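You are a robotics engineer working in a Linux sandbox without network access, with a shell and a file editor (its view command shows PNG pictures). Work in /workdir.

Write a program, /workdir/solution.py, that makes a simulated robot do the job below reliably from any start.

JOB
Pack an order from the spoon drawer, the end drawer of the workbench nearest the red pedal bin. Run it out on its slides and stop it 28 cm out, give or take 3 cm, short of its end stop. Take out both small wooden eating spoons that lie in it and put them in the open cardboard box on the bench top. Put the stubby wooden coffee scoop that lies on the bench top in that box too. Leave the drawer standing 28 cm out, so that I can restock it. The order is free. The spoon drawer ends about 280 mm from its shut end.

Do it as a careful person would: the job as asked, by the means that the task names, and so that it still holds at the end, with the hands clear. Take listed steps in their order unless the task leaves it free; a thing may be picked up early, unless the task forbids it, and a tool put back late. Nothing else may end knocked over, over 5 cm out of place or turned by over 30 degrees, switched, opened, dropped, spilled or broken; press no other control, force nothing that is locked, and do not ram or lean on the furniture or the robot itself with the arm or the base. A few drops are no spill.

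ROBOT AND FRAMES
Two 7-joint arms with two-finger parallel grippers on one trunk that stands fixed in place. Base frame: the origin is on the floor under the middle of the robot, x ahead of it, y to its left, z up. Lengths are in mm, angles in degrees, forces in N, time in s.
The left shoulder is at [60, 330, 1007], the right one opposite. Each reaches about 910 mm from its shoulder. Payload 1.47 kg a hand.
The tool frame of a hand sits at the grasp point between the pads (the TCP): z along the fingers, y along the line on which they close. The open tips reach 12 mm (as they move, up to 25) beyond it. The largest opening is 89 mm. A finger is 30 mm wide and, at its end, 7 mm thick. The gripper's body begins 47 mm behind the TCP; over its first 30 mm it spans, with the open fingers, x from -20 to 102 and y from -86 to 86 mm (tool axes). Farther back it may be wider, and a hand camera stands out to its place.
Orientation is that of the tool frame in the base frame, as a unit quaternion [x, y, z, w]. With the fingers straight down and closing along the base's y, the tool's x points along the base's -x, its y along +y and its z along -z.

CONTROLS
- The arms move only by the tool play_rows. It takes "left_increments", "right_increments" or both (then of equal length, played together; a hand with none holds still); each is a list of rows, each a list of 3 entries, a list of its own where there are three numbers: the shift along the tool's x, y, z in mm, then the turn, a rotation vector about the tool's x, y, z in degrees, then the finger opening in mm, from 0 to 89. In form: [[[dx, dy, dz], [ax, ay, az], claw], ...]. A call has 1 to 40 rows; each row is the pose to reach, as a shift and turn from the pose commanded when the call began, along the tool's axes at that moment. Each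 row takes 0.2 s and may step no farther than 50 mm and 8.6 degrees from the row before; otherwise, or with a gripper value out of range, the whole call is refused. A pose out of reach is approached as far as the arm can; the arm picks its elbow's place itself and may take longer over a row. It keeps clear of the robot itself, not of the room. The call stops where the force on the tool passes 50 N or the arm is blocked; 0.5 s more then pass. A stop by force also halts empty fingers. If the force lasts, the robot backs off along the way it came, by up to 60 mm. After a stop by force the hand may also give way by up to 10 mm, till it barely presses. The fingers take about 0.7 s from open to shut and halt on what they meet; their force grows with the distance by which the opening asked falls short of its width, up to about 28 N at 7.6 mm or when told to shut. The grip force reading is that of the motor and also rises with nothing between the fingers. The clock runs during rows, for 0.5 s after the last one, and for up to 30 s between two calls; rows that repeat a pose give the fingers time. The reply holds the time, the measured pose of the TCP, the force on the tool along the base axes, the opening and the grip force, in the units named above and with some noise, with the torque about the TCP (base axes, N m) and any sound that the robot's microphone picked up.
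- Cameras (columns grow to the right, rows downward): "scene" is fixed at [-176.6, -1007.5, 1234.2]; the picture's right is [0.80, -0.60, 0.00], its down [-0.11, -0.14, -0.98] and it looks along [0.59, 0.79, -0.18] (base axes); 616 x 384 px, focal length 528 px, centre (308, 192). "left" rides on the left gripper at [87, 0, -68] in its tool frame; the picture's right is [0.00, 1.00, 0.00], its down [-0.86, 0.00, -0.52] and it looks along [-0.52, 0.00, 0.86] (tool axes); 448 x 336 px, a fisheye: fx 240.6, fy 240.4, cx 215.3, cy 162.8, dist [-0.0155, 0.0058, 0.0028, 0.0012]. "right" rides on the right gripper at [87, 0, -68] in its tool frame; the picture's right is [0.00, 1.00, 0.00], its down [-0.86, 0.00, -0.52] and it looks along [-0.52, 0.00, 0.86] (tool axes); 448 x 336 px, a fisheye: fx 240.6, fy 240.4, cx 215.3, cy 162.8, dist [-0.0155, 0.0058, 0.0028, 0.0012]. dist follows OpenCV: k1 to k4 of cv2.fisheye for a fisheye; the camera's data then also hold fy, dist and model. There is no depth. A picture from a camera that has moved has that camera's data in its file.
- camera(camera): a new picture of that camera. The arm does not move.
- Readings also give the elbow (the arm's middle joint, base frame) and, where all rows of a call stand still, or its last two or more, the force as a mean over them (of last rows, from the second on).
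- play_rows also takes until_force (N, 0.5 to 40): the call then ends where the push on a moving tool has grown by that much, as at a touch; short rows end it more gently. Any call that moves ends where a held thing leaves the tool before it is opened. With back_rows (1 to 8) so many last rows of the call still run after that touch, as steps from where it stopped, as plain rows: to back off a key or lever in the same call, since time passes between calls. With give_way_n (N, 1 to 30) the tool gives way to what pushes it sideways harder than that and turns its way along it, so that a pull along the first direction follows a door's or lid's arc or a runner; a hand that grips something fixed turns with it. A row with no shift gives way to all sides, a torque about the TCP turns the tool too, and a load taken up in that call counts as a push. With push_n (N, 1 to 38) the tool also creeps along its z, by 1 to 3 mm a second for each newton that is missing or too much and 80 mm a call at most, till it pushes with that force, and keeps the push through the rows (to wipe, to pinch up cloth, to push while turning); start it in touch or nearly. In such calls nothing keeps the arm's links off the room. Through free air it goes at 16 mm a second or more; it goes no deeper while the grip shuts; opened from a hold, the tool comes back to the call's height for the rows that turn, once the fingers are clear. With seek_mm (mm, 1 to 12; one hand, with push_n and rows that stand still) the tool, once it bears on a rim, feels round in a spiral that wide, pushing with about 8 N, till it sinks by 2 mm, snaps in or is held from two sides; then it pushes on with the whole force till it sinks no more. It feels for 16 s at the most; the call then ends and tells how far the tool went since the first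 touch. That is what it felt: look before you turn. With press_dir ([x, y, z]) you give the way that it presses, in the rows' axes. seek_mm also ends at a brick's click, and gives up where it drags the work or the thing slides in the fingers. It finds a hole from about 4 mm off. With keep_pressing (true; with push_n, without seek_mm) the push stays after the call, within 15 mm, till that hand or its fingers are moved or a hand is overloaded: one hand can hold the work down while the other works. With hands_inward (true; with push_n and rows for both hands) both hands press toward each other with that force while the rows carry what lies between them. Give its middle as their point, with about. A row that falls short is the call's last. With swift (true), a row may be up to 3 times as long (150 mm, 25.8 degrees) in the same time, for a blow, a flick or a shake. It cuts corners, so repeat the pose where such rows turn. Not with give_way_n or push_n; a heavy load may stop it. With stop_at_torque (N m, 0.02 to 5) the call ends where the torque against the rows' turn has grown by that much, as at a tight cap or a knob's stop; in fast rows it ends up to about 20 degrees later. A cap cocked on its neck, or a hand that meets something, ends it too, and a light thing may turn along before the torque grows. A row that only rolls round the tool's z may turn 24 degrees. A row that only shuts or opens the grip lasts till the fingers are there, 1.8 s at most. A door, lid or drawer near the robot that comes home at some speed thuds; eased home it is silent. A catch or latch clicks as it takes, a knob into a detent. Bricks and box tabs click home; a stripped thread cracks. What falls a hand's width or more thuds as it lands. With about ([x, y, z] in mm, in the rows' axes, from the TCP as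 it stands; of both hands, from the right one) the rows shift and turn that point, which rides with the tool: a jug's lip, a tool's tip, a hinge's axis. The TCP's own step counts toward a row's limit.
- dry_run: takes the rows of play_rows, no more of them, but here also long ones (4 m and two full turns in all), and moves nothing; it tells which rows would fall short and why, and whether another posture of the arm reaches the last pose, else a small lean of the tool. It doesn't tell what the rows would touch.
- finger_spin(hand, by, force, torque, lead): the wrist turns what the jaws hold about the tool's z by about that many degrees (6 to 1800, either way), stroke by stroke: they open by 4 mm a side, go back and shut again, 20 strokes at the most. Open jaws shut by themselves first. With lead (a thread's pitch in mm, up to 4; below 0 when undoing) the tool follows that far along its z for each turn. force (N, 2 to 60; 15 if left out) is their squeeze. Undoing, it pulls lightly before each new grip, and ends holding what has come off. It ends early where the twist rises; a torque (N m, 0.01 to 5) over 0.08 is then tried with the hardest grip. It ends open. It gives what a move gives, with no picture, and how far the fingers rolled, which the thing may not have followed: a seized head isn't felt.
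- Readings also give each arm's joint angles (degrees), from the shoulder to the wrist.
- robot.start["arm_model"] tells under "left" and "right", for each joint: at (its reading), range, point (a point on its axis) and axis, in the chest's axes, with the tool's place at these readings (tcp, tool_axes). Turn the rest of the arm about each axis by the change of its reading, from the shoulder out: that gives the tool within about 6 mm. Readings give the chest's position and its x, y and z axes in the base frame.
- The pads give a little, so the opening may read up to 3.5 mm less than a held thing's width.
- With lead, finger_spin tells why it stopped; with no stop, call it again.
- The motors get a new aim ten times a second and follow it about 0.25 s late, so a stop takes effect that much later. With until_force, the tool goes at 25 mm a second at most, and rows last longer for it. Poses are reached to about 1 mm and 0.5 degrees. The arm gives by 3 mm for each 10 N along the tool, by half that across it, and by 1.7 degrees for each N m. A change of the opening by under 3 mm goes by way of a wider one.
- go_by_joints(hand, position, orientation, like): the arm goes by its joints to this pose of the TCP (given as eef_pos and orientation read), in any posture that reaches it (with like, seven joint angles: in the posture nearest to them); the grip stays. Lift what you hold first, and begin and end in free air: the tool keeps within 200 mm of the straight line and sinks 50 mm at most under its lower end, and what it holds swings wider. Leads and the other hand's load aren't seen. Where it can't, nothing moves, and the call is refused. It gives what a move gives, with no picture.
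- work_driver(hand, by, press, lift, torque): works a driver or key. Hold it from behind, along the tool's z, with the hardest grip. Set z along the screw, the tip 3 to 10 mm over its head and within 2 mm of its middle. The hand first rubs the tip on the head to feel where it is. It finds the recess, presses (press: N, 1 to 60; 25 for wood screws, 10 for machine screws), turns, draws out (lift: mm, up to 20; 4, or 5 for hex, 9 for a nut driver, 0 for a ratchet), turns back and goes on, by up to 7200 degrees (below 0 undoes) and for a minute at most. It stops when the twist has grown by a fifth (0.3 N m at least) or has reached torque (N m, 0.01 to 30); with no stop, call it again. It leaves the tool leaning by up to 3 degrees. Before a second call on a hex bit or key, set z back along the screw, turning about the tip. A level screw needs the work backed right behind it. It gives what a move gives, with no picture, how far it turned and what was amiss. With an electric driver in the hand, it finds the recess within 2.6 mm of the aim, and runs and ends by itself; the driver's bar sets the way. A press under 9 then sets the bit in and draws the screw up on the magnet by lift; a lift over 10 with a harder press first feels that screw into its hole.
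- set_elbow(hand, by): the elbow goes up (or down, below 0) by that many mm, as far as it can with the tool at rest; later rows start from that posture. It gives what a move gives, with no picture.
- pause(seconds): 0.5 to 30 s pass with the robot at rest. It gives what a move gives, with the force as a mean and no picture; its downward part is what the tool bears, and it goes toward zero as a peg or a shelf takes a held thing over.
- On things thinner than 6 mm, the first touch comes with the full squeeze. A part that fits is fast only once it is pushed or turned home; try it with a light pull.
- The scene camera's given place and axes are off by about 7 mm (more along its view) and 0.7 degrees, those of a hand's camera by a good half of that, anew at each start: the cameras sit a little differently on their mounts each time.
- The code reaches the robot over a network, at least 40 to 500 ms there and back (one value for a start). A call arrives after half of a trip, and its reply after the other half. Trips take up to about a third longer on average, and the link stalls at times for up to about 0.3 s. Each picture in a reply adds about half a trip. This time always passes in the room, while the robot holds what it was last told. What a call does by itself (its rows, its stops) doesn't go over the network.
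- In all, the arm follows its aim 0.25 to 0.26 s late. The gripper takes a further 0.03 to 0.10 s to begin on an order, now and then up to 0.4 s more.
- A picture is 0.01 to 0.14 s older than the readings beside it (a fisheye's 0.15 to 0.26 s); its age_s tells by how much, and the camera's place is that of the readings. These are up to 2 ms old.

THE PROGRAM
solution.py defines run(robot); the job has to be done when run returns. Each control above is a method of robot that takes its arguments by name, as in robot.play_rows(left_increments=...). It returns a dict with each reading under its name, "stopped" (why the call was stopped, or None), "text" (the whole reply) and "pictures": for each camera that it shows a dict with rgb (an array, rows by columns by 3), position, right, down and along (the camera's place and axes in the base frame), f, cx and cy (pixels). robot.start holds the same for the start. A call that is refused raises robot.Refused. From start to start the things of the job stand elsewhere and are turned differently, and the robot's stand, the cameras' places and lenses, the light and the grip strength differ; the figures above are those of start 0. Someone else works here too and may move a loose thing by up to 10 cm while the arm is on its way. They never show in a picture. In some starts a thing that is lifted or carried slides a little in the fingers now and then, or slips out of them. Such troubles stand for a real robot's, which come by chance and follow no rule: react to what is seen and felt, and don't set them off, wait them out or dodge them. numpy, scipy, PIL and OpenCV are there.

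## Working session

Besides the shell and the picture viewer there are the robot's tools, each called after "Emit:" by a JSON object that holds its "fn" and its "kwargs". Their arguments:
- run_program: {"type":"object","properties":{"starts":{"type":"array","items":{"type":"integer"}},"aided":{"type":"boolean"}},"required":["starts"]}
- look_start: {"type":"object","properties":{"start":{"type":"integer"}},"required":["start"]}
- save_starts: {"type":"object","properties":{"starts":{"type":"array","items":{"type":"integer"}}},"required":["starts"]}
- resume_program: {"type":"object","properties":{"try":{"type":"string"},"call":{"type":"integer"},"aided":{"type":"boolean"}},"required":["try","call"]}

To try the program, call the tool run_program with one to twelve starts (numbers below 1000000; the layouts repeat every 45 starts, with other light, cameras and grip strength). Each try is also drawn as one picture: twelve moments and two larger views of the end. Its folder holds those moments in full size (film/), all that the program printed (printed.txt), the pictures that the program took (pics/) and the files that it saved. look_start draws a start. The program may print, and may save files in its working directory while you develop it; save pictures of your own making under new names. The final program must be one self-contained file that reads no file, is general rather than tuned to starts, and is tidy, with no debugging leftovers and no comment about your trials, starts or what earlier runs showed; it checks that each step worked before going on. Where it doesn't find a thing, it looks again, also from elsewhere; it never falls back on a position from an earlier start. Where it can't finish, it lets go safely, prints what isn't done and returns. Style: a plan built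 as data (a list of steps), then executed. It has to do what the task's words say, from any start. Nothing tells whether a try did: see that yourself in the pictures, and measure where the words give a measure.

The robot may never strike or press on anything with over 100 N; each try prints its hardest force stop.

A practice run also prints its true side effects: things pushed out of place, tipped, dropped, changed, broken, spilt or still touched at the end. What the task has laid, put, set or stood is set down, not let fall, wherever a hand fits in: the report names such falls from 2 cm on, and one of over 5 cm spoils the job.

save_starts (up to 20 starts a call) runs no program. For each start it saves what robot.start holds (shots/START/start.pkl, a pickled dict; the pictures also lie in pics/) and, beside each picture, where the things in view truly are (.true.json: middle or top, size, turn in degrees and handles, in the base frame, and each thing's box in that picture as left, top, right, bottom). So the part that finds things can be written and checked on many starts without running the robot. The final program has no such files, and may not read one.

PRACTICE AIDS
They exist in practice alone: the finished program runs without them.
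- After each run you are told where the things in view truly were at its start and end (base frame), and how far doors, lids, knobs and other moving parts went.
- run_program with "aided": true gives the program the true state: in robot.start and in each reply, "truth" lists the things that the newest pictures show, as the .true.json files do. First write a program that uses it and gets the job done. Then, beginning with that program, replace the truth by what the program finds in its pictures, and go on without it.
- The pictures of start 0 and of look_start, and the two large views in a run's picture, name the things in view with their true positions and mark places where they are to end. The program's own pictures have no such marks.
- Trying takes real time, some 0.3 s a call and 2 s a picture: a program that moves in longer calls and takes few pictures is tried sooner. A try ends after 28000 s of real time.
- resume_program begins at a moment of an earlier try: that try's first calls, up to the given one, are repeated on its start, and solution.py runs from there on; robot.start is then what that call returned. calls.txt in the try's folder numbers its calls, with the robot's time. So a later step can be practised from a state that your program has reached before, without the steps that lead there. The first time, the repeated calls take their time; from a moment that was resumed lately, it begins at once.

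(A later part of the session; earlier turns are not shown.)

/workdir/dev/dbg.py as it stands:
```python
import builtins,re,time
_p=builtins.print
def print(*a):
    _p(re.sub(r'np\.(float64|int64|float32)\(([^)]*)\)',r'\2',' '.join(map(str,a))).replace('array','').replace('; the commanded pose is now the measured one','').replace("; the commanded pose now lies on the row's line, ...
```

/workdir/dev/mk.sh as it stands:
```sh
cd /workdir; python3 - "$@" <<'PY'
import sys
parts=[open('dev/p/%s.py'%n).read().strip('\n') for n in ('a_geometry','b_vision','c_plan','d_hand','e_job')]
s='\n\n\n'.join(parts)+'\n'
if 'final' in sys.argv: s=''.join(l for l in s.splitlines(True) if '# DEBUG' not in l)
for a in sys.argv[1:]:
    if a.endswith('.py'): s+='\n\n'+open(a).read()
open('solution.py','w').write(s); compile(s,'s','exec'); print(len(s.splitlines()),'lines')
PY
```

```bash
cd /workdir; cat dev/p/e_job.py
```

```text
# -------------------------------------------------------------------------- the job

SURVEYS = [([740, 60, BENCH_TOP], 500, 38, -5, 0), ([720, 260, BENCH_TOP], 450, 32, 0, 0),
           ([700, -120, BENCH_TOP], 480, 40, -25, -25)]
DRAWER_VIEWS = [((-120, 0), 340, 32), ((-10, 60), 300, 46), ((-10, -60), 300, 46), ((-130, 0), 300, 15)]
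BENCH_AREA, BOX_AREA = (0, 420, -560, BENCH_CORNER), (60, 400, -520, 220)
ORDER = {SPOON: 2, SCOOP: 1}


def utensil_pattern(kind, mix):
    return Pattern(kind.outline, mix, least_score=0.72 if mix is ON_PALE else 0.66)


def distinct(matches, apart=25):
    """The poses of the matches, without those that repeat a better one."""
    poses = []
    for _, pose in sorted(matches, key=lambda match: -match[0]):
        if all(np.abs(pose - other)[:2].dot([apart, 0, 0, 1]).max() > apart for other in poses):
            poses.append(pose)
    return poses


def offset(a, b):
    """How far apart two poses of a thing are, its turn counted at 60 mm from the middle."""
    return distance(a, b) + 60 * np.linalg.norm(a[:3, 0] - b[:3, 0])


class Job:
    def __init__(self, robot):
        self.site = Site()
        self.hands = {side: Hand(robot, side) for side in SHOULDERS}
        self.left = self.hands["left"]
        self.worker = None
        self.carried = None
        self.unseen = None
        self.slipped = False
        self.last_in_drawer = {SPOON: True, SCOOP: False}

    # Getting about

    def call_up(self, hand):
        """One hand works at a time; the other waits at rest."""
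        if self.worker not in (None, hand):
            self.rest(self.worker)
        self.worker = hand

    def rest(self, hand):
        hand.withdraw()
        if hand.pose[2, 3] < CARRY_HEIGHT + 40:
            hand.play(shift(-30, 0, CARRY_HEIGHT + 60 - hand.pose[2, 3]) @ hand.pose, 40)
        hand.unwind()

    def route(self, hand, goal):
        """The lowest clear way to the goal."""
        start, cloud = hand.pose, np.vstack([hand_cloud(hand.opening), hand.load])
        back = unit((SHOULDERS[hand.side] - goal[:3, 3]) * [1, 1, 0])
        for height in (0, CARRY_HEIGHT, CARRY_HEIGHT + 60):
            rise, fall = height - start[2, 3], height - goal[2, 3]
            stops = [start, *[shift(z=rise) @ start] * int(rise > 5),
                     *[shift(*back * min(fall, 60) + Z * fall) @ goal] * int(fall > 5), goal]
            poses = np.vstack([hand.path(a, b, np.linspace(0, 1, 20)) for a, b in zip(stops, stops[1:])])
            gaps = clearance(poses, cloud, self.site.furniture())
            if gaps.min() >= min(30, gaps[0] - 2, gaps[-1] - 2):
                break
        return stops[1:]

    def travel(self, hand, goal):
        self.call_up(hand)
        if not len(hand.load) and not hand.can_follow(self.route(hand, goal)):
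            self.rest(hand)
        for stop in self.route(hand, goal)[:-1]:
            if hand.play(stop, 40):
                raise Mishap(hand.reading["stopped"])
        hand.move(goal)

    def convey(self, hand, move):
        """Turn the load over the place it came from; keep it over the drawer and the bench after that."""
        entry, bench = move.berth.entry, self.site.bench
        if move.bay is BOX_BAY:
            origin = hand.pose if on_bench(move.item) else self.site.frame(TRAY_BAY)
            turned = shift(*origin[:2, 3], max(CARRY_HEIGHT, entry[2, 3] + 15)) @ attitude(*angles(entry))
            (x, y, _), (to_x, to_y, _) = apply(np.linalg.inv(bench), np.array([turned[:3, 3], entry[:3, 3]]))
            stops = [turned]
            if x < 0 and np.interp(30, [x, to_x], [y, to_y]) < -140:
                stops.append(shift(*(bench @ [30, -120, 0, 1])[:2], turned[2, 3]) @ attitude(*angles(entry)))
            for stop in stops:
                if arm_allows(hand.side, stop, []):
                    self.travel(hand, stop)
        self.travel(hand, entry)

    def look_from(self, hand, pose):
        hand.opening = OPEN
        self.travel(hand, pose)
        return hand.look()

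    # Looking

    def find_bench(self):
        """Find the corner of the bench by the red bin, and learn how the left camera sits."""
        for hand in self.hands.values():
            hand.unwind()
        for survey in SURVEYS:
            view = self.look_from(self.left, viewpoint(*survey))
            corners = locate(view, BENCH_PATTERN, shift(z=BENCH_TOP), (480, 770, -220, 170), count=4, least_seen=0.7)
            corners = [pose for _, pose in corners if shows_red_bin(view, pose)]
            if corners:
                break
        else:
            raise Mishap("the end of the bench by the red bin was not found")
        views = self.calibrate(self.left, corners[0] @ shift(130, 130), [view])
        fits = [np.r_[pose[:2, 3], angles(pose @ spin(X, 180))[2]] for view in views
                for _, pose in locate(view, BENCH_PATTERN, corners[0], (-25, 25, -25, 25), count=1, least_seen=0.5)]
        if len(fits) < 2:
            raise Mishap("the views of the bench do not agree")
        x, y, yaw = np.median(fits, 0)
        self.site.bench = shift(x, y, BENCH_TOP) @ spin(Z, yaw)

    def calibrate(self, hand, spot, views):
        for lean, yaw in ((25, -75), (40, 0), (25, 75)):
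            views.append(self.look_from(hand, viewpoint(spot[:3, 3], 330, lean, 0, yaw)))
        hand.mount_error = calibrate(views, apply(spot, raster((-120, 200, -230, 170), 0, 1.5)))
        return views

    def calibrate_right(self):
        hand, box = self.hands["right"], np.linalg.inv(self.site.bench) @ self.site.box
        spot = self.site.bench @ shift(130, box[1, 3] - 280)
        self.calibrate(hand, spot, [self.look_from(hand, viewpoint(spot[:3, 3] + 50 * X, 480, 35, 0, 0))])

    def spot_box(self, view, frame, area, least_seen):
        """Update the place of the box from this view; tell whether it was seen."""
        for _, box in locate(view, BOX_PATTERN, frame, area, least_seen=least_seen):
            known = box if self.site.box is None else self.site.box
            self.site.box = box if box[:3, 0] @ known[:3, 0] > 0 else box @ spin(Z, 180)
            return True
        return False

    def find_box(self):
        if not any(self.spot_box(self.look_from(self.left, viewpoint(*survey)), self.site.bench, BOX_AREA, 0.9)
                   for survey in SURVEYS):
            raise Mishap("the box was not found")

    def drawer_view(self, spot, range_mm, lean):
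        target = self.site.bench @ shift(*spot, DRAWER_FLOOR)
        return self.look_from(self.left, viewpoint(target[:3, 3], range_mm, lean, 0, 0))

    def spot_drawer(self, view):
        """Update how far the drawer is out from the top edge of its front; tell whether it was seen."""
        for _, front in locate(view, PANEL_PATTERN, self.site.bench, (-345, -120, -12, 12), least_seen=0.6):
            self.site.out = -(np.linalg.inv(self.site.bench) @ front)[0, 3]
            return True
        return False

    def search_drawer(self, kind, wanted):
        matches = []
        for place in DRAWER_VIEWS:
            view = self.drawer_view(*place)
            if place is DRAWER_VIEWS[0]:
                self.spot_drawer(view)
            matches += locate(view, utensil_pattern(kind, ON_DARK), self.site.bench @ shift(z=DRAWER_FLOOR),
                              (60 - self.site.out, 160, -170, 170), count=5)
            if len(distinct(match for match in matches if match[0] > 0.8)) >= wanted:
                break
        items = distinct(matches)[:wanted]
        self.site.in_drawer = [entry for entry in self.site.in_drawer if entry[0] is not kind]
        self.site.in_drawer += [(kind, item) for item in items]
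        return items

    def search_bench(self, kind, wanted):
        for survey in SURVEYS:
            view = self.look_from(self.left, viewpoint(*survey))
            self.spot_box(view, self.site.bench, BOX_AREA, 0.9)
            items = distinct(locate(view, utensil_pattern(kind, ON_PALE), self.site.bench, BENCH_AREA, count=8))
            items = [item for item in items if not self.site.hides(view, item)]
            if items:
                return items[:wanted]
        return []

    def search_box(self, kind, wanted, least_score=0.75):
        """The things of this kind that show in the box, by the better of two views."""
        hand, found = self.worker, []
        for lean in (24, 36):
            aside = np.clip((self.site.box[1, 3] - SHOULDERS[hand.side][1]) / 15, -25, 25)
            view = self.look_from(hand, viewpoint(self.site.box[:3, 3], 290, lean, aside, aside))
            if not self.spot_box(view, self.site.box, (-130, 130, -130, 130), 0.7):
                self.find_box()
                continue
            matches = locate(view, Pattern(kind.outline, ON_DARK, least_score=least_score), self.site.box @ shift(z=BOX_FLOOR),
                             (-85, 85, -50, 50), count=5)
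            print("   box", kind.name, [round(m[0], 2) for m in matches])  # DEBUG
            found = max(found, distinct(matches), key=len)
            if len(found) >= wanted:
                break
        return found[:wanted]

    def confirm(self, hand, move):
        """Look at the thing from close by; return the shift that corrects the move."""
        mix = ON_PALE if on_bench(move.item) else ON_DARK
        view = hand.look()
        if view.share_seen(apply(move.item, move.kind.points)) < 0.5:
            return np.eye(4)
        matches = locate(view, utensil_pattern(move.kind, mix), move.item, (-20, 20, -20, 20), least_seen=0.5)
        print("   close", [(round(s, 2), round(offset(p, move.item), 1)) for s, p in matches])  # DEBUG
        for _, item in matches:
            if offset(item, move.item) < 16:
                return item @ np.linalg.inv(move.item)
        missed_before, self.unseen = self.unseen, move.item
        if missed_before is None or offset(missed_before, move.item) > 8:
            raise Mishap(f"the {move.kind.name} is not where it was seen")
        return np.eye(4)

    # The drawer

    def find_handle(self):
        handle, hand = self.site.bench @ HANDLE, self.left
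        self.travel(hand, handle @ shift(-200, 60, 300) @ attitude(40, 0, -45))
        for aside in (0, 40, -40):
            view = self.look_from(hand, handle @ shift(-70, aside, 110) @ attitude(40, 0, -90))
            for _, seen in locate(view, HANDLE_PATTERN, handle, (-25, 25, -25, 25), least_seen=0.7):
                self.site.bench = shift(*(seen - handle)[:3, 3]) @ self.site.bench
                return
        raise Mishap("the handle of the spoon drawer was not found")

    def slide_drawer(self, out):
        hand, site = self.left, self.site

        def at_handle(x, z, lean=45, yaw=-90):
            return site.bench @ shift(-site.out) @ HANDLE @ shift(x, 0, z) @ attitude(lean, 0, yaw)

        def exit_way():
            return [at_handle(-35, 35), at_handle(-15, 205, 30, -45) if site.out > 150 else at_handle(-70, 110, 40)]

        hand.opening = 30
        self.travel(hand, exit_way()[1])
        hand.way_back = exit_way()
        hand.move(exit_way()[0], 25)
        hand.creep(at_handle(-7, 7))
        hand.grip(5)
        try:
            if not 7 < hand.width < 15:
                raise Mishap("the fingers missed the drawer's handle")
            start = hand.pose
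            stopped = hand.play(shift(*(site.out - out) * site.bench[:3, 0]) @ start, 12)
            site.out -= (hand.pose - start)[:3, 3] @ site.bench[:3, 0]
            print("   slid", round(site.out, 1), stopped, hand.reading["left_ft_force"], np.round(angles(hand.pose)))  # DEBUG
            hand.way_back = exit_way()
            if stopped:
                raise Mishap(f"the drawer did not run freely ({stopped})")
        finally:
            hand.grip(30)
        hand.withdraw()
        site.in_drawer = []

    def measure_drawer(self):
        return any(self.spot_drawer(self.drawer_view(*DRAWER_VIEWS[index])) for index in (0, 3))

    def set_drawer(self, out):
        if self.site.out > 150:
            self.measure_drawer()
        if abs(self.site.out - out) > 10:
            self.slide_drawer(out)
            if not self.measure_drawer():
                raise Mishap("the front of the drawer is not to be seen")
        print(f"The drawer stands {self.site.out:.0f} mm out.")
        if abs(self.site.out - out) > 10:
            raise Mishap("the drawer does not stand where it should")

    # Handling the things

    def reach_down(self, hand, move, opening):
        """Bring the fingertips to just above the support, beside the thing; return the correction."""
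        near, middle, top = move.way
        hand.opening = opening
        self.travel(hand, top)
        hand.way_back = [top]
        hand.lower(middle)
        correction = self.confirm(hand, move)
        near, pose = correction @ near, correction @ move.pose
        hand.way_back = [middle, top]
        hand.creep(near)
        hand.way_back = [near, middle, top]
        hand.creep(shift(z=3) @ pose)
        touched = hand.feel(10)
        print("   floor", touched, round(hand.pose[2, 3] - pose[2, 3], 1))  # DEBUG
        if hand.pose[2, 3] > pose[2, 3] + 1.5:
            raise Mishap(f"a finger landed on the {move.kind.name}")
        if touched:
            hand.move(shift(z=1.2) @ hand.pose)
        return correction

    def nudge(self, hand, move):
        correction = self.reach_down(hand, move, 0)
        start = hand.pose
        stroke = (correction @ (move.end - move.pose))[:3, 3]
        stopped = hand.play(shift(*stroke) @ start, 5, until_force=6)
        print("   nudged", stopped, round(distance(hand.pose, start)))  # DEBUG
        if not stopped:
            hand.way_back = [correction @ move.exit_way[0], *move.exit_way[1:]]
        else:
            hand.way_back.insert(0, start)
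        hand.withdraw()

    def carry(self, hand, move):
        self.reach_down(hand, move, move.grasp.opening)
        self.carried = SimpleNamespace(pose=hand.pose, way=list(hand.way_back), opening=move.grasp.opening)
        hand.grip(0)
        print("   width", hand.width, round(move.grasp.width, 1))  # DEBUG
        if not -5 < hand.width - move.grasp.width < 5:
            hand.grip(move.grasp.opening)
            raise Mishap(f"the fingers missed the {move.kind.name}")
        hand.load = apply(move.grasp.held, move.kind.cloud)
        hand.withdraw(careful=True)
        self.convey(hand, move)
        berth = self.aim_at_box(hand, move) if move.bay is BOX_BAY else move.berth
        self.lay_down(hand, move, berth)
        self.last_in_drawer[move.kind] = move.bay is TRAY_BAY
        if move.bay is TRAY_BAY:
            self.site.regrasps += 1
        else:
            self.check_packed(move.kind, berth.lying)

    def aim_at_box(self, hand, move):
        """Check from above the berth that the box is still there; if it has been moved, follow it."""
        berth, view, before = move.berth, hand.look(), self.site.box
        matches = locate(view, replace(BOX_PATTERN, yaws=range(-6, 7, 3), least_score=0.0), before, (-15, 15, -15, 15),
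                         count=1, least_seen=0.2)
        print("   entry", [(round(s, 2), np.round((np.linalg.inv(before) @ p)[:2, 3], 1), round(offset(p, before))) for s, p in matches], round(view.share_seen(apply(before, box_outline(apply(np.linalg.inv(before), view.position[None])[0])[0])), 2))  # DEBUG
        if any(score > BOX_PATTERN.least_score and offset(box, before) < 20 for score, box in matches):
            return berth
        for survey in ((before[:3, 3], 420, 40, -10 * hand.outward, 0), (before[:3, 3], 420, 40, 0, 60 * hand.outward)):
            self.travel(hand, viewpoint(*survey))
            if self.spot_box(hand.look(), self.site.bench, BOX_AREA, 0.7):
                break
        else:
            raise Mishap("the box is not to be seen")
        print("   box moved", round(offset(self.site.box, before), 1))  # DEBUG
        berth = self.site.berth(move.kind, move.item, move.grasp, BOX_BAY)
        if not np.isfinite(berth.cost):
            raise Mishap("the box has been moved out of this grasp's reach")
        self.travel(hand, berth.entry)
        return berth

    def lay_down(self, hand, move, berth):
        hand.way_back = [berth.entry]
        if move.bay is TRAY_BAY:
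            hand.move(shift(z=-170) @ berth.entry, 25)
        touched = hand.feel(hand.pose[2, 3] - berth.pose[2, 3] + 1, force=6, step=5)
        short = hand.pose[2, 3] - berth.pose[2, 3]
        print("   laid", touched, round(short, 1), round(berth.fall), hand.width)  # DEBUG
        if short > 14 or berth.fall + short > 44:
            raise Mishap(f"the {move.kind.name} did not come down ({hand.reading['stopped']})")
        hand.release(move.grasp.width + RELEASE)
        hand.withdraw()

    def check_packed(self, kind, lying):
        self.site.packed.append((kind, np.linalg.inv(self.site.box) @ lying))
        found = self.search_box(kind, self.site.count(kind))
        if len(found) == self.site.count(kind):
            self.site.recount(kind, found)
        elif self.search_bench(kind, 1):
            self.site.packed.pop()
            raise Mishap(f"the {kind.name} lies beside the box")
        self.site.regrasps, self.site.failed = 0, []

    def next_move(self, kind, items):
        """The best move that the arm can follow."""
        for move in self.site.moves(kind, items):
            hand = self.hands[move.side]
            self.call_up(hand)
            if hand.mount_error is None:
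                self.calibrate_right()
            onward = [*move.way, move.berth.entry, move.berth.pose] if move.action == "carry" else [move.end]
            stops = [*move.way[::-1], move.pose, *onward]
            if hand.can_follow(stops):
                return move
            if distance(hand.pose, hand.rest) > 10:
                self.rest(hand)
                if hand.can_follow(stops):
                    return move
            print("   cannot follow", move.side, move.action)  # DEBUG
        return None

    def pack(self, kind):
        """Handle things of this kind until the box holds as many as the order names."""
        for _ in range(12):
            if self.site.count(kind) >= ORDER[kind]:
                return
            if self.slipped:
                self.slipped, found = False, self.search_box(kind, self.site.count(kind) + 1)
                if len(found) > self.site.count(kind):
                    print(f"The {kind.name} that slipped has fallen into the box.")
                    self.site.recount(kind, found)
                    continue
            searches = (self.search_drawer, self.search_bench)[::1 if self.last_in_drawer[kind] else -1]
            wanted = ORDER[kind] - self.site.count(kind)
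            items = searches[0](kind, wanted) or searches[1](kind, wanted)
            if not items:
                self.site.recount(kind, self.search_box(kind, ORDER[kind], least_score=0.62))
                if self.site.count(kind) < ORDER[kind]:
                    raise Impasse(f"a {kind.name} is nowhere to be seen")
                return
            self.last_in_drawer[kind] = not on_bench(items[0])
            move = self.next_move(kind, items)
            print("  ", kind.name, [np.round((np.linalg.inv(self.site.bench) @ i)[:3, 3]) for i in items], move and (move.side, move.action, round(move.cost), np.round(angles(move.pose)), move.action == "carry" and (move.grasp.station, move.bay is BOX_BAY, round(move.berth.fall), np.round(angles(move.berth.pose)))))  # DEBUG
            if move is not None:
                self.site.failed.append(move.pose)
                getattr(self, move.action)(self.hands[move.side], move)
            elif self.site.out < DRAWER_FARTHEST - 6 and not on_bench(items[0]):
                self.slide_drawer(DRAWER_FARTHEST)
            else:
                raise Impasse(f"the hands cannot get at the {kind.name}")
        raise Impasse(f"the {kind.name} cannot be brought to where a hand can take it")

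    def recover(self):
        """After a mishap: back into free air, and put what is still held back where it lay."""
        hand = self.worker
        if hand is None:
            return
        self.slipped = len(hand.load) > 0 and not hand.holds()
        hand.withdraw()
        if hand.holds():
            near, middle, top = self.carried.way
            try:
                self.travel(hand, top)
                hand.way_back = self.carried.way
                hand.lower(middle)
                hand.creep(near)
                hand.play(self.carried.pose, 4, until_force=4)
            except Mishap:
                hand.feel(400, force=4, step=5)
        if len(hand.load):
            hand.release(self.carried.opening)
        self.rest(hand)

    def clear_hands(self):
        if self.worker is not None:
            self.rest(self.worker)


@dataclass
class Step:
    name: str
    action: object
    arguments: tuple = ()
    attempts: int = 3
    vital: bool = False


PLAN = [
    Step("find the end of the bench by the red bin", Job.find_bench, vital=True),
    Step("find the box", Job.find_box, vital=True),
    Step("find the spoon drawer's handle", Job.find_handle, vital=True),
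    Step("run the drawer out", Job.set_drawer, (DRAWER_OUT,), vital=True),
    Step("pack both spoons", Job.pack, (SPOON,), attempts=16),
    Step("pack the coffee scoop", Job.pack, (SCOOP,), attempts=10),
    Step("leave the drawer 28 cm out", Job.set_drawer, (DRAWER_OUT,)),
    Step("take the hands away", Job.clear_hands),
]


def carry_out(job, step):
    """Try a step till it has worked; tell whether it has."""
    for attempt in range(step.attempts):
        try:
            step.action(job, *step.arguments)
            return True
        except Mishap as mishap:
            print(f"{step.name}, attempt {attempt + 1}: {mishap}")
            job.recover()
            if isinstance(mishap, Impasse):
                break
    return False


def run(robot):
    job, left_to_do = Job(robot), list(PLAN)
    for step in PLAN:
        if carry_out(job, step):
            left_to_do.remove(step)
        elif step.vital:
            break
    print("Not done: " + "; ".join(step.name for step in left_to_do) if left_to_do else "The order is packed.")
```

```bash
cd /workdir; cat dev/t_r.py dev/t_s.py; cat dev/show.py; ls runs | tail -5; ls runs/$(ls runs | tail -1)
```

```text
import sys
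src=open('/workdir/dev/t_q.py').read().split("if __name__")[0]; exec(src)
ids=range(int(sys.argv[1]),45,2) if sys.argv[1].isdigit() else eval(sys.argv[1])
for i in ids:
    bench,drawer,box,spoons,scoop=world(i); S=Site(); S.bench=bench; S.box=box; S.out=280; t0=time.time(); txt='%d '%i
    for kind,items in ((SPOON,spoons),(SCOOP,[scoop])):
        for k in range(12):
            if not items: break
            S.in_drawer=[(kind,p) for p in items if p[2,3]<800]
            m=next(S.moves(kind,items),None)
            if m is None:
                if S.out<300 and kind is SPOON: S.out=304; items=[shift(-24)@p for p in items]; txt+=' PULL'; continue
                txt+=' STUCK'+str([loc(bench,p) for p in items]); break
            items=[p for p in items if p is not m.item]
            if m.action=='nudge': items.append(m.outcome); txt+=' nudge-%s%.0f/%d'%(m.side[0],np.hypot(*angles(m.pose)[:2]),m.slant)
            elif m.bay is TRAY_BAY: items.append(m.berth.lying); S.regrasps+=1; txt+=' stage-%s s%.0f'%(m.side[0],m.grasp.station)
            else: S.regrasps=0; S.packed.append((kind,np.linalg.inv(box)@m.berth.lying)); txt+=' %s s%.0f c%.0f f%.0f |'%(m.side[0],m.grasp.station,m.cost,m.berth.fall)
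        else: txt+=' LOOP'
    print(txt,'t%.0f'%(time.time()-t0),flush=True)
import sys
src=open('/workdir/dev/t_q.py').read().split("if __name__")[0]; exec(src)
bench,drawer,box,spoons,scoop=world(int(sys.argv[1])); out=float(sys.argv[2])
S=Site(); S.bench=bench; S.box=box; S.out=out
for y in (-150,-100,0,100,150):
    print('y',y)
    for x in (-180,-120,-60,0,40,80,120):
        row=''
        for yaw in range(0,360,30):
            item=bench@shift(x,y,-182)@spin(Z,yaw)
            if clearance(shift(z=12)@item,SPOON.cloud,S.furniture()[1:2])<0: row+=' '; continue
            S.in_drawer=[]; b=S.obstacles(item); ok=False
            for g in cheapest(g for s in SHOULDERS for g in grasps(s,SPOON,item,b))[:8]:
                if np.isfinite(way_out(g.side,g.pose,g.opening,apply(g.held,SPOON.cloud),-X,b)[1]): ok=True; break
            row+='G' if ok else ('n' if next(S.pushes(SPOON,item),None) else '.')
        print('%5d'%x,row,flush=True)
import sys; sys.path.insert(0,'/workdir/dev')
from base import *
import glob
fs=[f for f in sorted(glob.glob(sys.argv[1]+'/pics/*.png')) if '/000_' not in f]
if len(sys.argv)>2: fs=eval('fs['+sys.argv[2]+']')
print([f.split('/')[-1] for f in fs])
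ims=[]
for f in fs:
    im=loadpic(f)['rgb']
    if im.shape[1]>448: im=cv2.resize(im,(448,279),interpolation=cv2.INTER_AREA)
    cv2.putText(im,f.split('/')[-1][:-4],(4,14),0,0.5,(255,0,0),1); ims.append(im)
save('/workdir/pics/t.png',tile(ims,4))
025_start1
025_start2
025_start3
025_start5
026_start3
calls.txt
film
film.png
pics
printed.txt
solution.py
```

```bash
cd /workdir; sh dev/mk.sh dev/dbg.py; cat dev/t_q.py | head -40
```

```text
1404 lines
import sys,time; sys.path.insert(0,'/workdir/dev')
exec(open('/workdir/dev/p/a_geometry.py').read()+open('/workdir/dev/p/c_plan.py').read())
import pickle
T=pickle.load(open('/workdir/dev/truth.pkl','rb'))
def world(i,out=280):
    t=T[i]; bench=shift(t['hd'][0]+5,t['hd'][1],880); drawer=bench@shift(-out)
    P=lambda t,z: shift(t['centre'][0],t['centre'][1],z)@spin(Z,t['yaw'])
    box=P(t['box'],880)@shift(-2,2.75)
    return bench,drawer,box,[shift(t['now']-out)@P(s,698) for s in t['spoons']],P(t['scoop'],880)
def loc(bench,item):
    l=np.linalg.inv(bench)@item; return '(%.0f %.0f %.0f)'%(l[0,3],l[1,3],np.degrees(np.arctan2(l[1,0],l[0,0])))
if __name__=='__main__':
  t0=time.time(); print(len(BOX_BAY.choices),len(BOX_BAY.lowest_poses(30.)),time.time()-t0)
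  for i in range(int(sys.argv[1]),45,int(sys.argv[2])):
    bench,drawer,box,spoons,scoop=world(i); B={}; txt='%d box %.0f %.0f %.0f |'%(i,box[0,3],box[1,3],np.degrees(np.arctan2(box[1,0],box[0,0]))%180); t0=time.time()
    for kind,item in [(SPOON,s) for s in spoons]+[(SCOOP,scoop)]:
        bodies=[(bench,BENCH_BLOCKS),(drawer,DRAWER_BLOCKS),(box,BOX_BLOCKS)] if kind is SPOON else [(box,BOX_BLOCKS)]
        best=None; anyg=0
        for side in ('left','right'):
            for g in grasps(side,kind,item,bodies):
                anyg=1
                if best and g.cost+1>best[0]: break
                key=(side,10*np.ceil((g.width+RELEASE)/10))
                if key not in B: B[key]=BOX_BAY.berths(side,box,key[1])
                if not len(B[key]): continue
                s=set_down(kind,g,BOX_BAY,box,B[key],[]); k=s.costs.argmin(); tot=g.cost+s.costs[k]
                if np.isfinite(tot) and (not best or tot<best[0]): best=(tot,side[0],s.falls[k],g.station)
        txt+=' %s c%.0f f%.0f s%.0f |'%(best[1],best[0],best[2],best[3]) if best else (' STAGE |' if anyg else ' NOGRASP |')
    print(txt,'t%.0f'%(time.time()-t0),flush=True)
```

Emit:
{"fn": "run_program", "kwargs": {"starts": [46,47,48,50]}}

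```text
start 46: the program ran to its end; ended at 764 s after 316 calls; force stops 0; side effects: none; picture: runs/027_start46/film.png
truly, at the start (base frame, mm): spoon drawer middle [816.0, 48.0, 723.0], slid to 0.0 (shut 0.0, open 330.0); order box middle [757.0, -147.0, 925.0], turned 177.0 degrees; finished coffee scoop middle [784.0, 174.0, 890.0], turned 30.0 degrees
truly, at the end (base frame, mm): spoon drawer middle [536.0, 48.0, 723.0], slid to 279.6 (shut 0.0, open 330.0); order box middle [757.0, -146.0, 925.0], turned 176.0 degrees
truly, parts that move: spoon drawer slides from 0 (shut) to 330 (open) mm: 0 at the start, 0 to 279.7 on the way, 279.6 at the end; scoop drawer slides from 0 (shut) to 330 (open) mm: 0 at the start, 0 to 0 on the way, 0 at the end
 slid 279.3 None [2.4, 0.3, 3.7] [ 45. 1. -89.]
The drawer stands 280 mm out.
 spoon [([ -9., -117., -182.]), ([-121., 10., -182.])] ('right', 'carry', 9, ([ 15., -3., 170.]), (-57.0, True, 19, ([ 34., -10., 163.])))
 close [(0.98, 3.7), (0.91, 5.7)]
 floor True -0.4
 width 17.1 16.0
pack both spoons, attempt 1: the right hand did not arrive (stopped in row 12 (right hand): the held thing left the tool)
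 box spoon []
 box spoon []
 spoon [([ -9., -117., -182.]), ([-122., 9., -182.])] ('right', 'carry', 9, ([ 0., 0., 174.]), (-45.0, False, 2, ([ -0., -0., -60.])))
 close [(0.98, 3.2)]
 floor True -1.3
 width 16.8 15.3
 laid False -1.6 2 16.2
 spoon [([ -9., -117., -182.]), ([-111., 0., -182.])] ('right', 'carry', 2, ([ 8., -13., -59.]), (-57.0, True, 8, ([ 22., -16., 29.])))
 close [(0.96, 1.2)]
 floor True -0.3
 width 17.0 16.0
 entry [(0.86, ([0.5, 3.7]), 4)] 0.51
 laid False -1.4 8 17.0
 box spoon [1.0, 1.0]
 spoon [([ -9., -117., -182.])] ('left', 'nudge', -18, ([ 20., -14., 70.]), False)
 close [(0.99, 1.0)]
 floor True -2.3
 nudged None 50
 spoon [([ -12., -66., -182.])] ('left', 'carry', 13, ([ 40., 6., -172.]), (-25.0, False, 1, ([ 0., -48., 90.])))
 close [(0.93, 0.9)]
 floor True 0.7
 width 14.4 13.4
 laid True -0.2 1 13.8
 spoon [([-109., 21., -182.])] ('right', 'carry', 4, ([-0., 30., 90.]), (-45.0, True, 6, ([ 23., 13., -37.])))
 close [(0.95, 1.9)]
 floor True 0.1
 width 15.7 15.3
pack both spoons, attempt 2: the right hand did not arrive (stopped in row 4 (right hand): the held thing left the tool)
 box spoon [0.99, 0.99]
 box spoon [1.0, 1.0]
 spoon [([-110., -6., -182.])] ('right', 'carry', 4, ([-2., 30., 93.]), (-45.0, True, 6, ([ 24., 12., -37.])))
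 close [(0.97, 1.4), (0.97, 1.5)]
 floor True 0.2
 width 15.7 15.3
 entry [(0.88, ([-12.8, -1.2]), 13)] 0.56
 laid False 3.4 6 15.7
 box spoon [0.95, 0.95, 0.85]
 scoop [([164., 124., 0.])] ('right', 'carry', 3, ([35., 20., 30.]), (-36, True, 5, ([ 20., 2., -50.])))
 close [(0.99, 2.2)]
 floor True 0.7
 width 18.8 18.2
 entry [(0.79, ([-4.9, -3.5]), 7)] 0.64
 laid True 26.7 5 18.7
pack the coffee scoop, attempt 1: the scoop did not come down (stopped in row 22 (right hand): TOUCH)
 scoop [([160., 121., 0.])] ('right', 'carry', 5, ([42., 24., 30.]), (-46, True, 4, ([ 20., 2., -49.])))
 close [(0.98, 2.3)]
 floor True 0.7
 width 18.9 20.0
 entry [(0.79, ([-2.3, -4. ]), 6)] 0.66
 laid True 6.3 4 0.0
 box scoop [0.99]
The drawer stands 280 mm out.
The order is packed.

start 47: the program ran to its end; ended at 662 s after 246 calls; force stops 0; side effects: none; picture: runs/027_start47/film.png
truly, at the start (base frame, mm): spoon drawer middle [816.0, -52.0, 723.0], slid to 0.0 (shut 0.0, open 330.0); order box middle [731.0, -299.0, 925.0], turned -86.0 degrees; finished coffee scoop middle [784.0, 44.0, 890.0], turned -171.0 degrees
truly, at the end (base frame, mm): spoon drawer middle [529.0, -52.0, 723.0], slid to 286.6 (shut 0.0, open 330.0); order box middle [723.0, -302.0, 925.0], turned -88.0 degrees
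truly, parts that move: spoon drawer slides from 0 (shut) to 330 (open) mm: 0 at the start, 0 to 286.7 on the way, 286.6 at the end; scoop drawer slides from 0 (shut) to 330 (open) mm: 0 at the start, 0 to 0 on the way, 0 at the end
 slid 278.3 None [2.3, 3.3, 3.6] [ 45. 1. -89.]
The drawer stands 278 mm out.
 spoon [([ 17., -48., -182.]), ([ 40., 119., -182.])] ('right', 'carry', 13, ([ 20., -22., 132.]), (56.5, False, 1, ([ 6., -10., 120.])))
 close [(0.9, 2.0)]
 floor True 0.3
 width 39.7 40.6
 laid False 0.7 1 39.7
 spoon [([-107., -6., -182.]), ([ 40., 119., -182.])] ('right', 'carry', 2, ([ -8., 13., 121.]), (-57.0, True, 8, ([ 12., 24., 127.])))
 close [(0.98, 2.1), (0.98, 2.1)]
 floor True -0.3
 width 17.1 16.0
 entry [(0.96, ([1.4, 3.9]), 5)] 0.5
 laid False -0.7 8 17.1
 box spoon [1.0]
 spoon [([ 40., 119., -182.])] ('left', 'nudge', 1, ([39., 36., 28.]), False)
 close [(0.84, 1.2)]
 floor False 3.7
pack both spoons, attempt 1: a finger landed on the spoon
 spoon [([ 31., 119., -182.])] ('left', 'nudge', -30, ([ 45., 10., -107.]), False)
 close [(0.91, 3.6), (0.91, 3.3)]
 floor True -1.9
 nudged None 70
 spoon [([ 19., 51., -182.])] ('right', 'carry', 6, ([ 29., -8., 164.]), (-57.0, True, 7, ([20., -1., 51.])))
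 close [(0.78, 1.9)]
 floor True 0.3
 width 16.3 16.0
 entry [(0.83, ([-5.1, 3.2]), 7)] 0.69
 laid False 1.4 7 16.3
 box spoon [0.97, 0.91]
 scoop [([164., 95., 0.])] ('right', 'carry', 7, ([24., 26., 17.]), (-22, True, 8, ([ 23., -11., -45.])))
 close [(0.99, 2.3)]
 floor True -0.4
 width 0.1 15.6
pack the coffee scoop, attempt 1: the fingers missed the scoop
 scoop [([154., 109., 0.])] ('right', 'carry', 7, ([41., 10., 29.]), (-22, True, 8, ([21., 14., 15.])))
 close [(0.99, 2.1), (0.82, 85.0)]
 floor True 0.1
 width 18.8 15.6
 entry [(0.82, ([0.7, 5.5]), 6)] 0.63
 laid True 12.0 8 17.6
 box scoop [0.99]
The drawer stands 286 mm out.
The order is packed.

start 48: the program ran to its end; ended at 950 s after 427 calls; force stops 0; side effects: none; picture: runs/027_start48/film.png
truly, at the start (base frame, mm): spoon drawer middle [866.0, 48.0, 723.0], slid to 0.0 (shut 0.0, open 330.0); order box middle [766.0, -34.0, 925.0], turned -73.0 degrees; finished coffee scoop middle [872.0, 217.0, 890.0], turned 3.0 degrees
truly, at the end (base frame, mm): spoon drawer middle [584.0, 48.0, 723.0], slid to 281.6 (shut 0.0, open 330.0); order box middle [766.0, -34.0, 925.0], turned -73.0 degrees; finished coffee scoop middle [738.0, -53.0, 913.0], turned -55.0 degrees
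truly, parts that move: spoon drawer slides from 0 (shut) to 330 (open) mm: 0 at the start, 0 to 304.8 on the way, 281.6 at the end; scoop drawer slides from 0 (shut) to 330 (open) mm: 0 at the start, 0 to 0 on the way, 0 at the end
48., -90., -182.])] ('right', 'carry', 19, ([ 32., -24., 136.]), (-57.0, False, 5, ([ 12., -21., 120.])))
 close [(0.84, 4.7), (0.84, 4.8)]
 floor True 0.1
 width 16.7 16.0
 laid False -0.8 5 16.7
 spoon [([-112., -6., -182.])] ('left', 'carry', 5, ([ 13., -27., -64.]), (-45.0, True, 6, ([ 20., -18., -106.])))
 close [(0.94, 0.8)]
 floor True 0.3
 width 15.6 15.3
 entry [(0.85, ([4.1, 1.6]), 6)] 0.53
 laid True 4.0 6 15.6
 box spoon [0.96, 0.83]
 box spoon [0.97, 0.97]
 scoop [([200., 167., 0.])] ('left', 'carry', 5, ([30., -5., 3.]), (-22, True, 6, ([ 11., -32., -23.])))
 close [(0.99, 4.2)]
 floor True -0.2
 width 0.3 15.6
pack the coffee scoop, attempt 1: the fingers missed the scoop
 scoop [([205., 162., 0.])] ('left', 'carry', 5, ([ 40., -14., -3.]), (-36, True, 6, ([ 8., -38., -21.])))
 close [(0.99, 5.2)]
 floor True 0.1
 width 18.5 18.2
 entry [(0.87, ([2.3, 2.7]), 5)] 0.66
 laid True 17.1 6 18.1
pack the coffee scoop, attempt 2: the scoop did not come down (stopped in row 21 (left hand): TOUCH)
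 scoop [([205., 159., 0.])] ('left', 'carry', 5, ([ 27., -23., -10.]), (-36, True, 4, ([ 8., -38., -22.])))
 close [(0.99, 4.5)]
 floor True -0.5
 width 0.0 18.2
pack the coffee scoop, attempt 3: the fingers missed the scoop
 scoop [([203., 152., 0.])] ('left', 'carry', 6, ([ 31., -17., 3.]), (-22, True, 6, ([ 8., -38., -22.])))
 close [(0.99, 5.6)]
 floor True -0.5
 width 0.0 15.6
pack the coffee scoop, attempt 4: the fingers missed the scoop
 scoop [([206., 132., 0.])] ('left', 'carry', 8, ([ 32., -15., 6.]), (-22, True, 6, ([ 8., -38., -22.])))
 close [(0.99, 3.8)]
 floor True -0.4
 width 0.3 15.6
pack the coffee scoop, attempt 5: the fingers missed the scoop
 scoop [([210., 116., 0.])] ('left', 'nudge', -28, ([ 34., -31., 18.]), False)
 close [(0.99, 3.9)]
 floor True -1.6
 nudged None 69
 scoop [([209., 172., 0.])] ('left', 'carry', 4, ([ 39., -8., -11.]), (-36, True, 5, ([ 11., -32., -23.])))
 close [(0.99, 5.0)]
 floor True 0.9
 width 18.4 18.2
 entry [(0.88, ([2.5, 2.2]), 4)] 0.71
 laid True 21.8 5 18.4
pack the coffee scoop, attempt 6: the scoop did not come down (stopped in row 20 (left hand): TOUCH)
 scoop [([208., 172., 0.])] ('left', 'carry', 5, ([ 28., -12., -12.]), (-22, True, 6, ([ 11., -32., -23.])))
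 close [(0.99, 5.8)]
 floor True -0.1
 width 17.0 15.6
 entry [(0.88, ([2.2, 2.1]), 4)] 0.69
 laid True 10.8 6 0.0
 box scoop []
 box scoop []
 slid 280.1 None [-1.7, 1.6, 3.8] [ 45. -0. -90.]
The drawer stands 280 mm out.
The order is packed.

start 50: the program ran to its end; ended at 705 s after 289 calls; force stops 0; side effects: eating was dropped, not set down; finished eating spoon was let fall 10 cm into its place; picture: runs/027_start50/film.png
truly, at the start (base frame, mm): spoon drawer middle [766.0, -2.0, 723.0], slid to 0.0 (shut 0.0, open 330.0); order box middle [750.0, -160.0, 925.0], turned -100.0 degrees; finished coffee scoop middle [702.0, 171.0, 890.0], turned -25.0 degrees
truly, at the end (base frame, mm): spoon drawer middle [486.0, -2.0, 723.0], slid to 279.7 (shut 0.0, open 330.0); order box middle [750.0, -161.0, 925.0], turned -100.0 degrees; finished eating spoon middle [406.0, 20.0, 703.0], turned 113.0 degrees
truly, parts that move: spoon drawer slides from 0 (shut) to 330 (open) mm: 0 at the start, 0 to 279.7 on the way, 279.7 at the end; scoop drawer slides from 0 (shut) to 330 (open) mm: 0 at the start, 0 to 0 on the way, 0 at the end
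 slid 279.7 None [3.3, -0.5, 3.6] [ 45. 0. -90.]
The drawer stands 279 mm out.
 spoon [([ -43., 123., -182.]), ([-179., -48., -182.])] ('right', 'carry', 3, ([28., 11., 21.]), (-57.0, True, 6, ([ 18., 20., 112.])))
 close [(0.96, 1.7)]
 floor True 0.3
 width 17.1 16.0
 entry [(0.95, ([0.6, 0.1]), 1)] 0.54
 laid False -0.5 6 16.3
 box spoon [1.0]
 spoon [([-180., -48., -182.])] ('left', 'nudge', -14, ([-16., -32., -12.]), False)
 close [(0.94, 1.4)]
 floor True -2.5
 nudged None 69
 spoon [([-177., 5., -182.])] ('right', 'carry', 9, ([-17., 26., 113.]), (-57.0, True, 5, ([ 18., 20., 113.])))
 close [(0.86, 1.4), (0.86, 1.4)]
 floor True -0.1
 width 16.8 16.0
pack both spoons, attempt 1: the right hand did not arrive (stopped in row 6 (right hand): the held thing left the tool)
 box spoon [1.0]
 box spoon [1.0]
 box spoon [1.0]
 box spoon [1.0]
pack both spoons, attempt 2: a spoon is nowhere to be seen
 scoop [([133., 170., 0.])] ('right', 'carry', 4, ([ 21., 13., -20.]), (-22, True, 1, ([ 1., 20., 33.])))
 close [(0.95, 1.3)]
 floor True -1.3
 width 0.1 15.6
pack the coffee scoop, attempt 1: the fingers missed the scoop
 scoop [([142., 188., 0.])] ('right', 'carry', 4, ([ 33., 4., -16.]), (-36, True, 7, ([ 1., 20., 32.])))
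 close [(0.97, 1.4)]
 floor True -0.2
 width 17.7 18.2
pack the coffee scoop, attempt 2: the right hand did not arrive (stopped in row 2 (right hand): the held thing left the tool)
 box scoop []
 box scoop []
 scoop [([142., 195., 0.])] ('right', 'carry', 5, ([ 40., -4., -14.]), (-46, True, 9, ([ 4., 28., 47.])))
 close [(0.96, 3.3)]
 floor True 0.3
 width 18.2 20.0
pack the coffee scoop, attempt 3: the right hand did not arrive (stopped in row 4 (right hand): the held thing left the tool)
 box scoop []
 box scoop []
 scoop [([132., 196., 0.])] ('right', 'carry', 4, ([ 31., 1., -10.]), (-46, True, 8, ([ 1., 20., 33.])))
 close [(0.94, 2.8)]
 floor True -0.3
 width 18.3 20.0
 entry [(0.88, ([1.6, 0.4]), 2)] 0.61
 laid True 14.8 8 0.2
pack the coffee scoop, attempt 4: the scoop did not come down (stopped in row 21 (right hand): the held thing left the tool)
 box scoop [1.0]
The scoop that slipped has fallen into the box.
The drawer stands 280 mm out.
Not done: pack both spoons
```

```bash
cd /workdir; ls runs/027_start50/pics | grep png | tr '\n' ' '; python3 dev/show.py runs/027_start50 "16:28"
```

```text
000_left.png 000_right.png 000_scene.png 007_left.png 011_left.png 015_left.png 019_left.png 023_left.png 029_left.png 046_left.png 049_left.png 056_right.png 060_right.png 064_right.png 067_right.png 076_right.png 093_right.png 101_right.png 107_left.png 110_left.png 114_left.png 117_left.png 124_left.png 137_left.png 141_left.png 144_left.png 147_left.png 156_right.png 173_right.png 177_right.png 182_left.png 185_left.png 189_left.png 192_left.png 195_left.png 199_left.png 202_left.png 205_left.png 208_left.png 214_left.png 221_right.png 237_left.png 245_right.png 261_right.png 264_right.png 270_left.png 277_right.png 293_right.png 297_right.png 302_left.png 309_right.png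 320_right.png 329_right.png 334_left.png ['110_left.png', '114_left.png', '117_left.png', '124_left.png', '137_left.png', '141_left.png', '144_left.png', '147_left.png', '156_right.png', '173_right.png', '177_right.png', '182_left.png']
```

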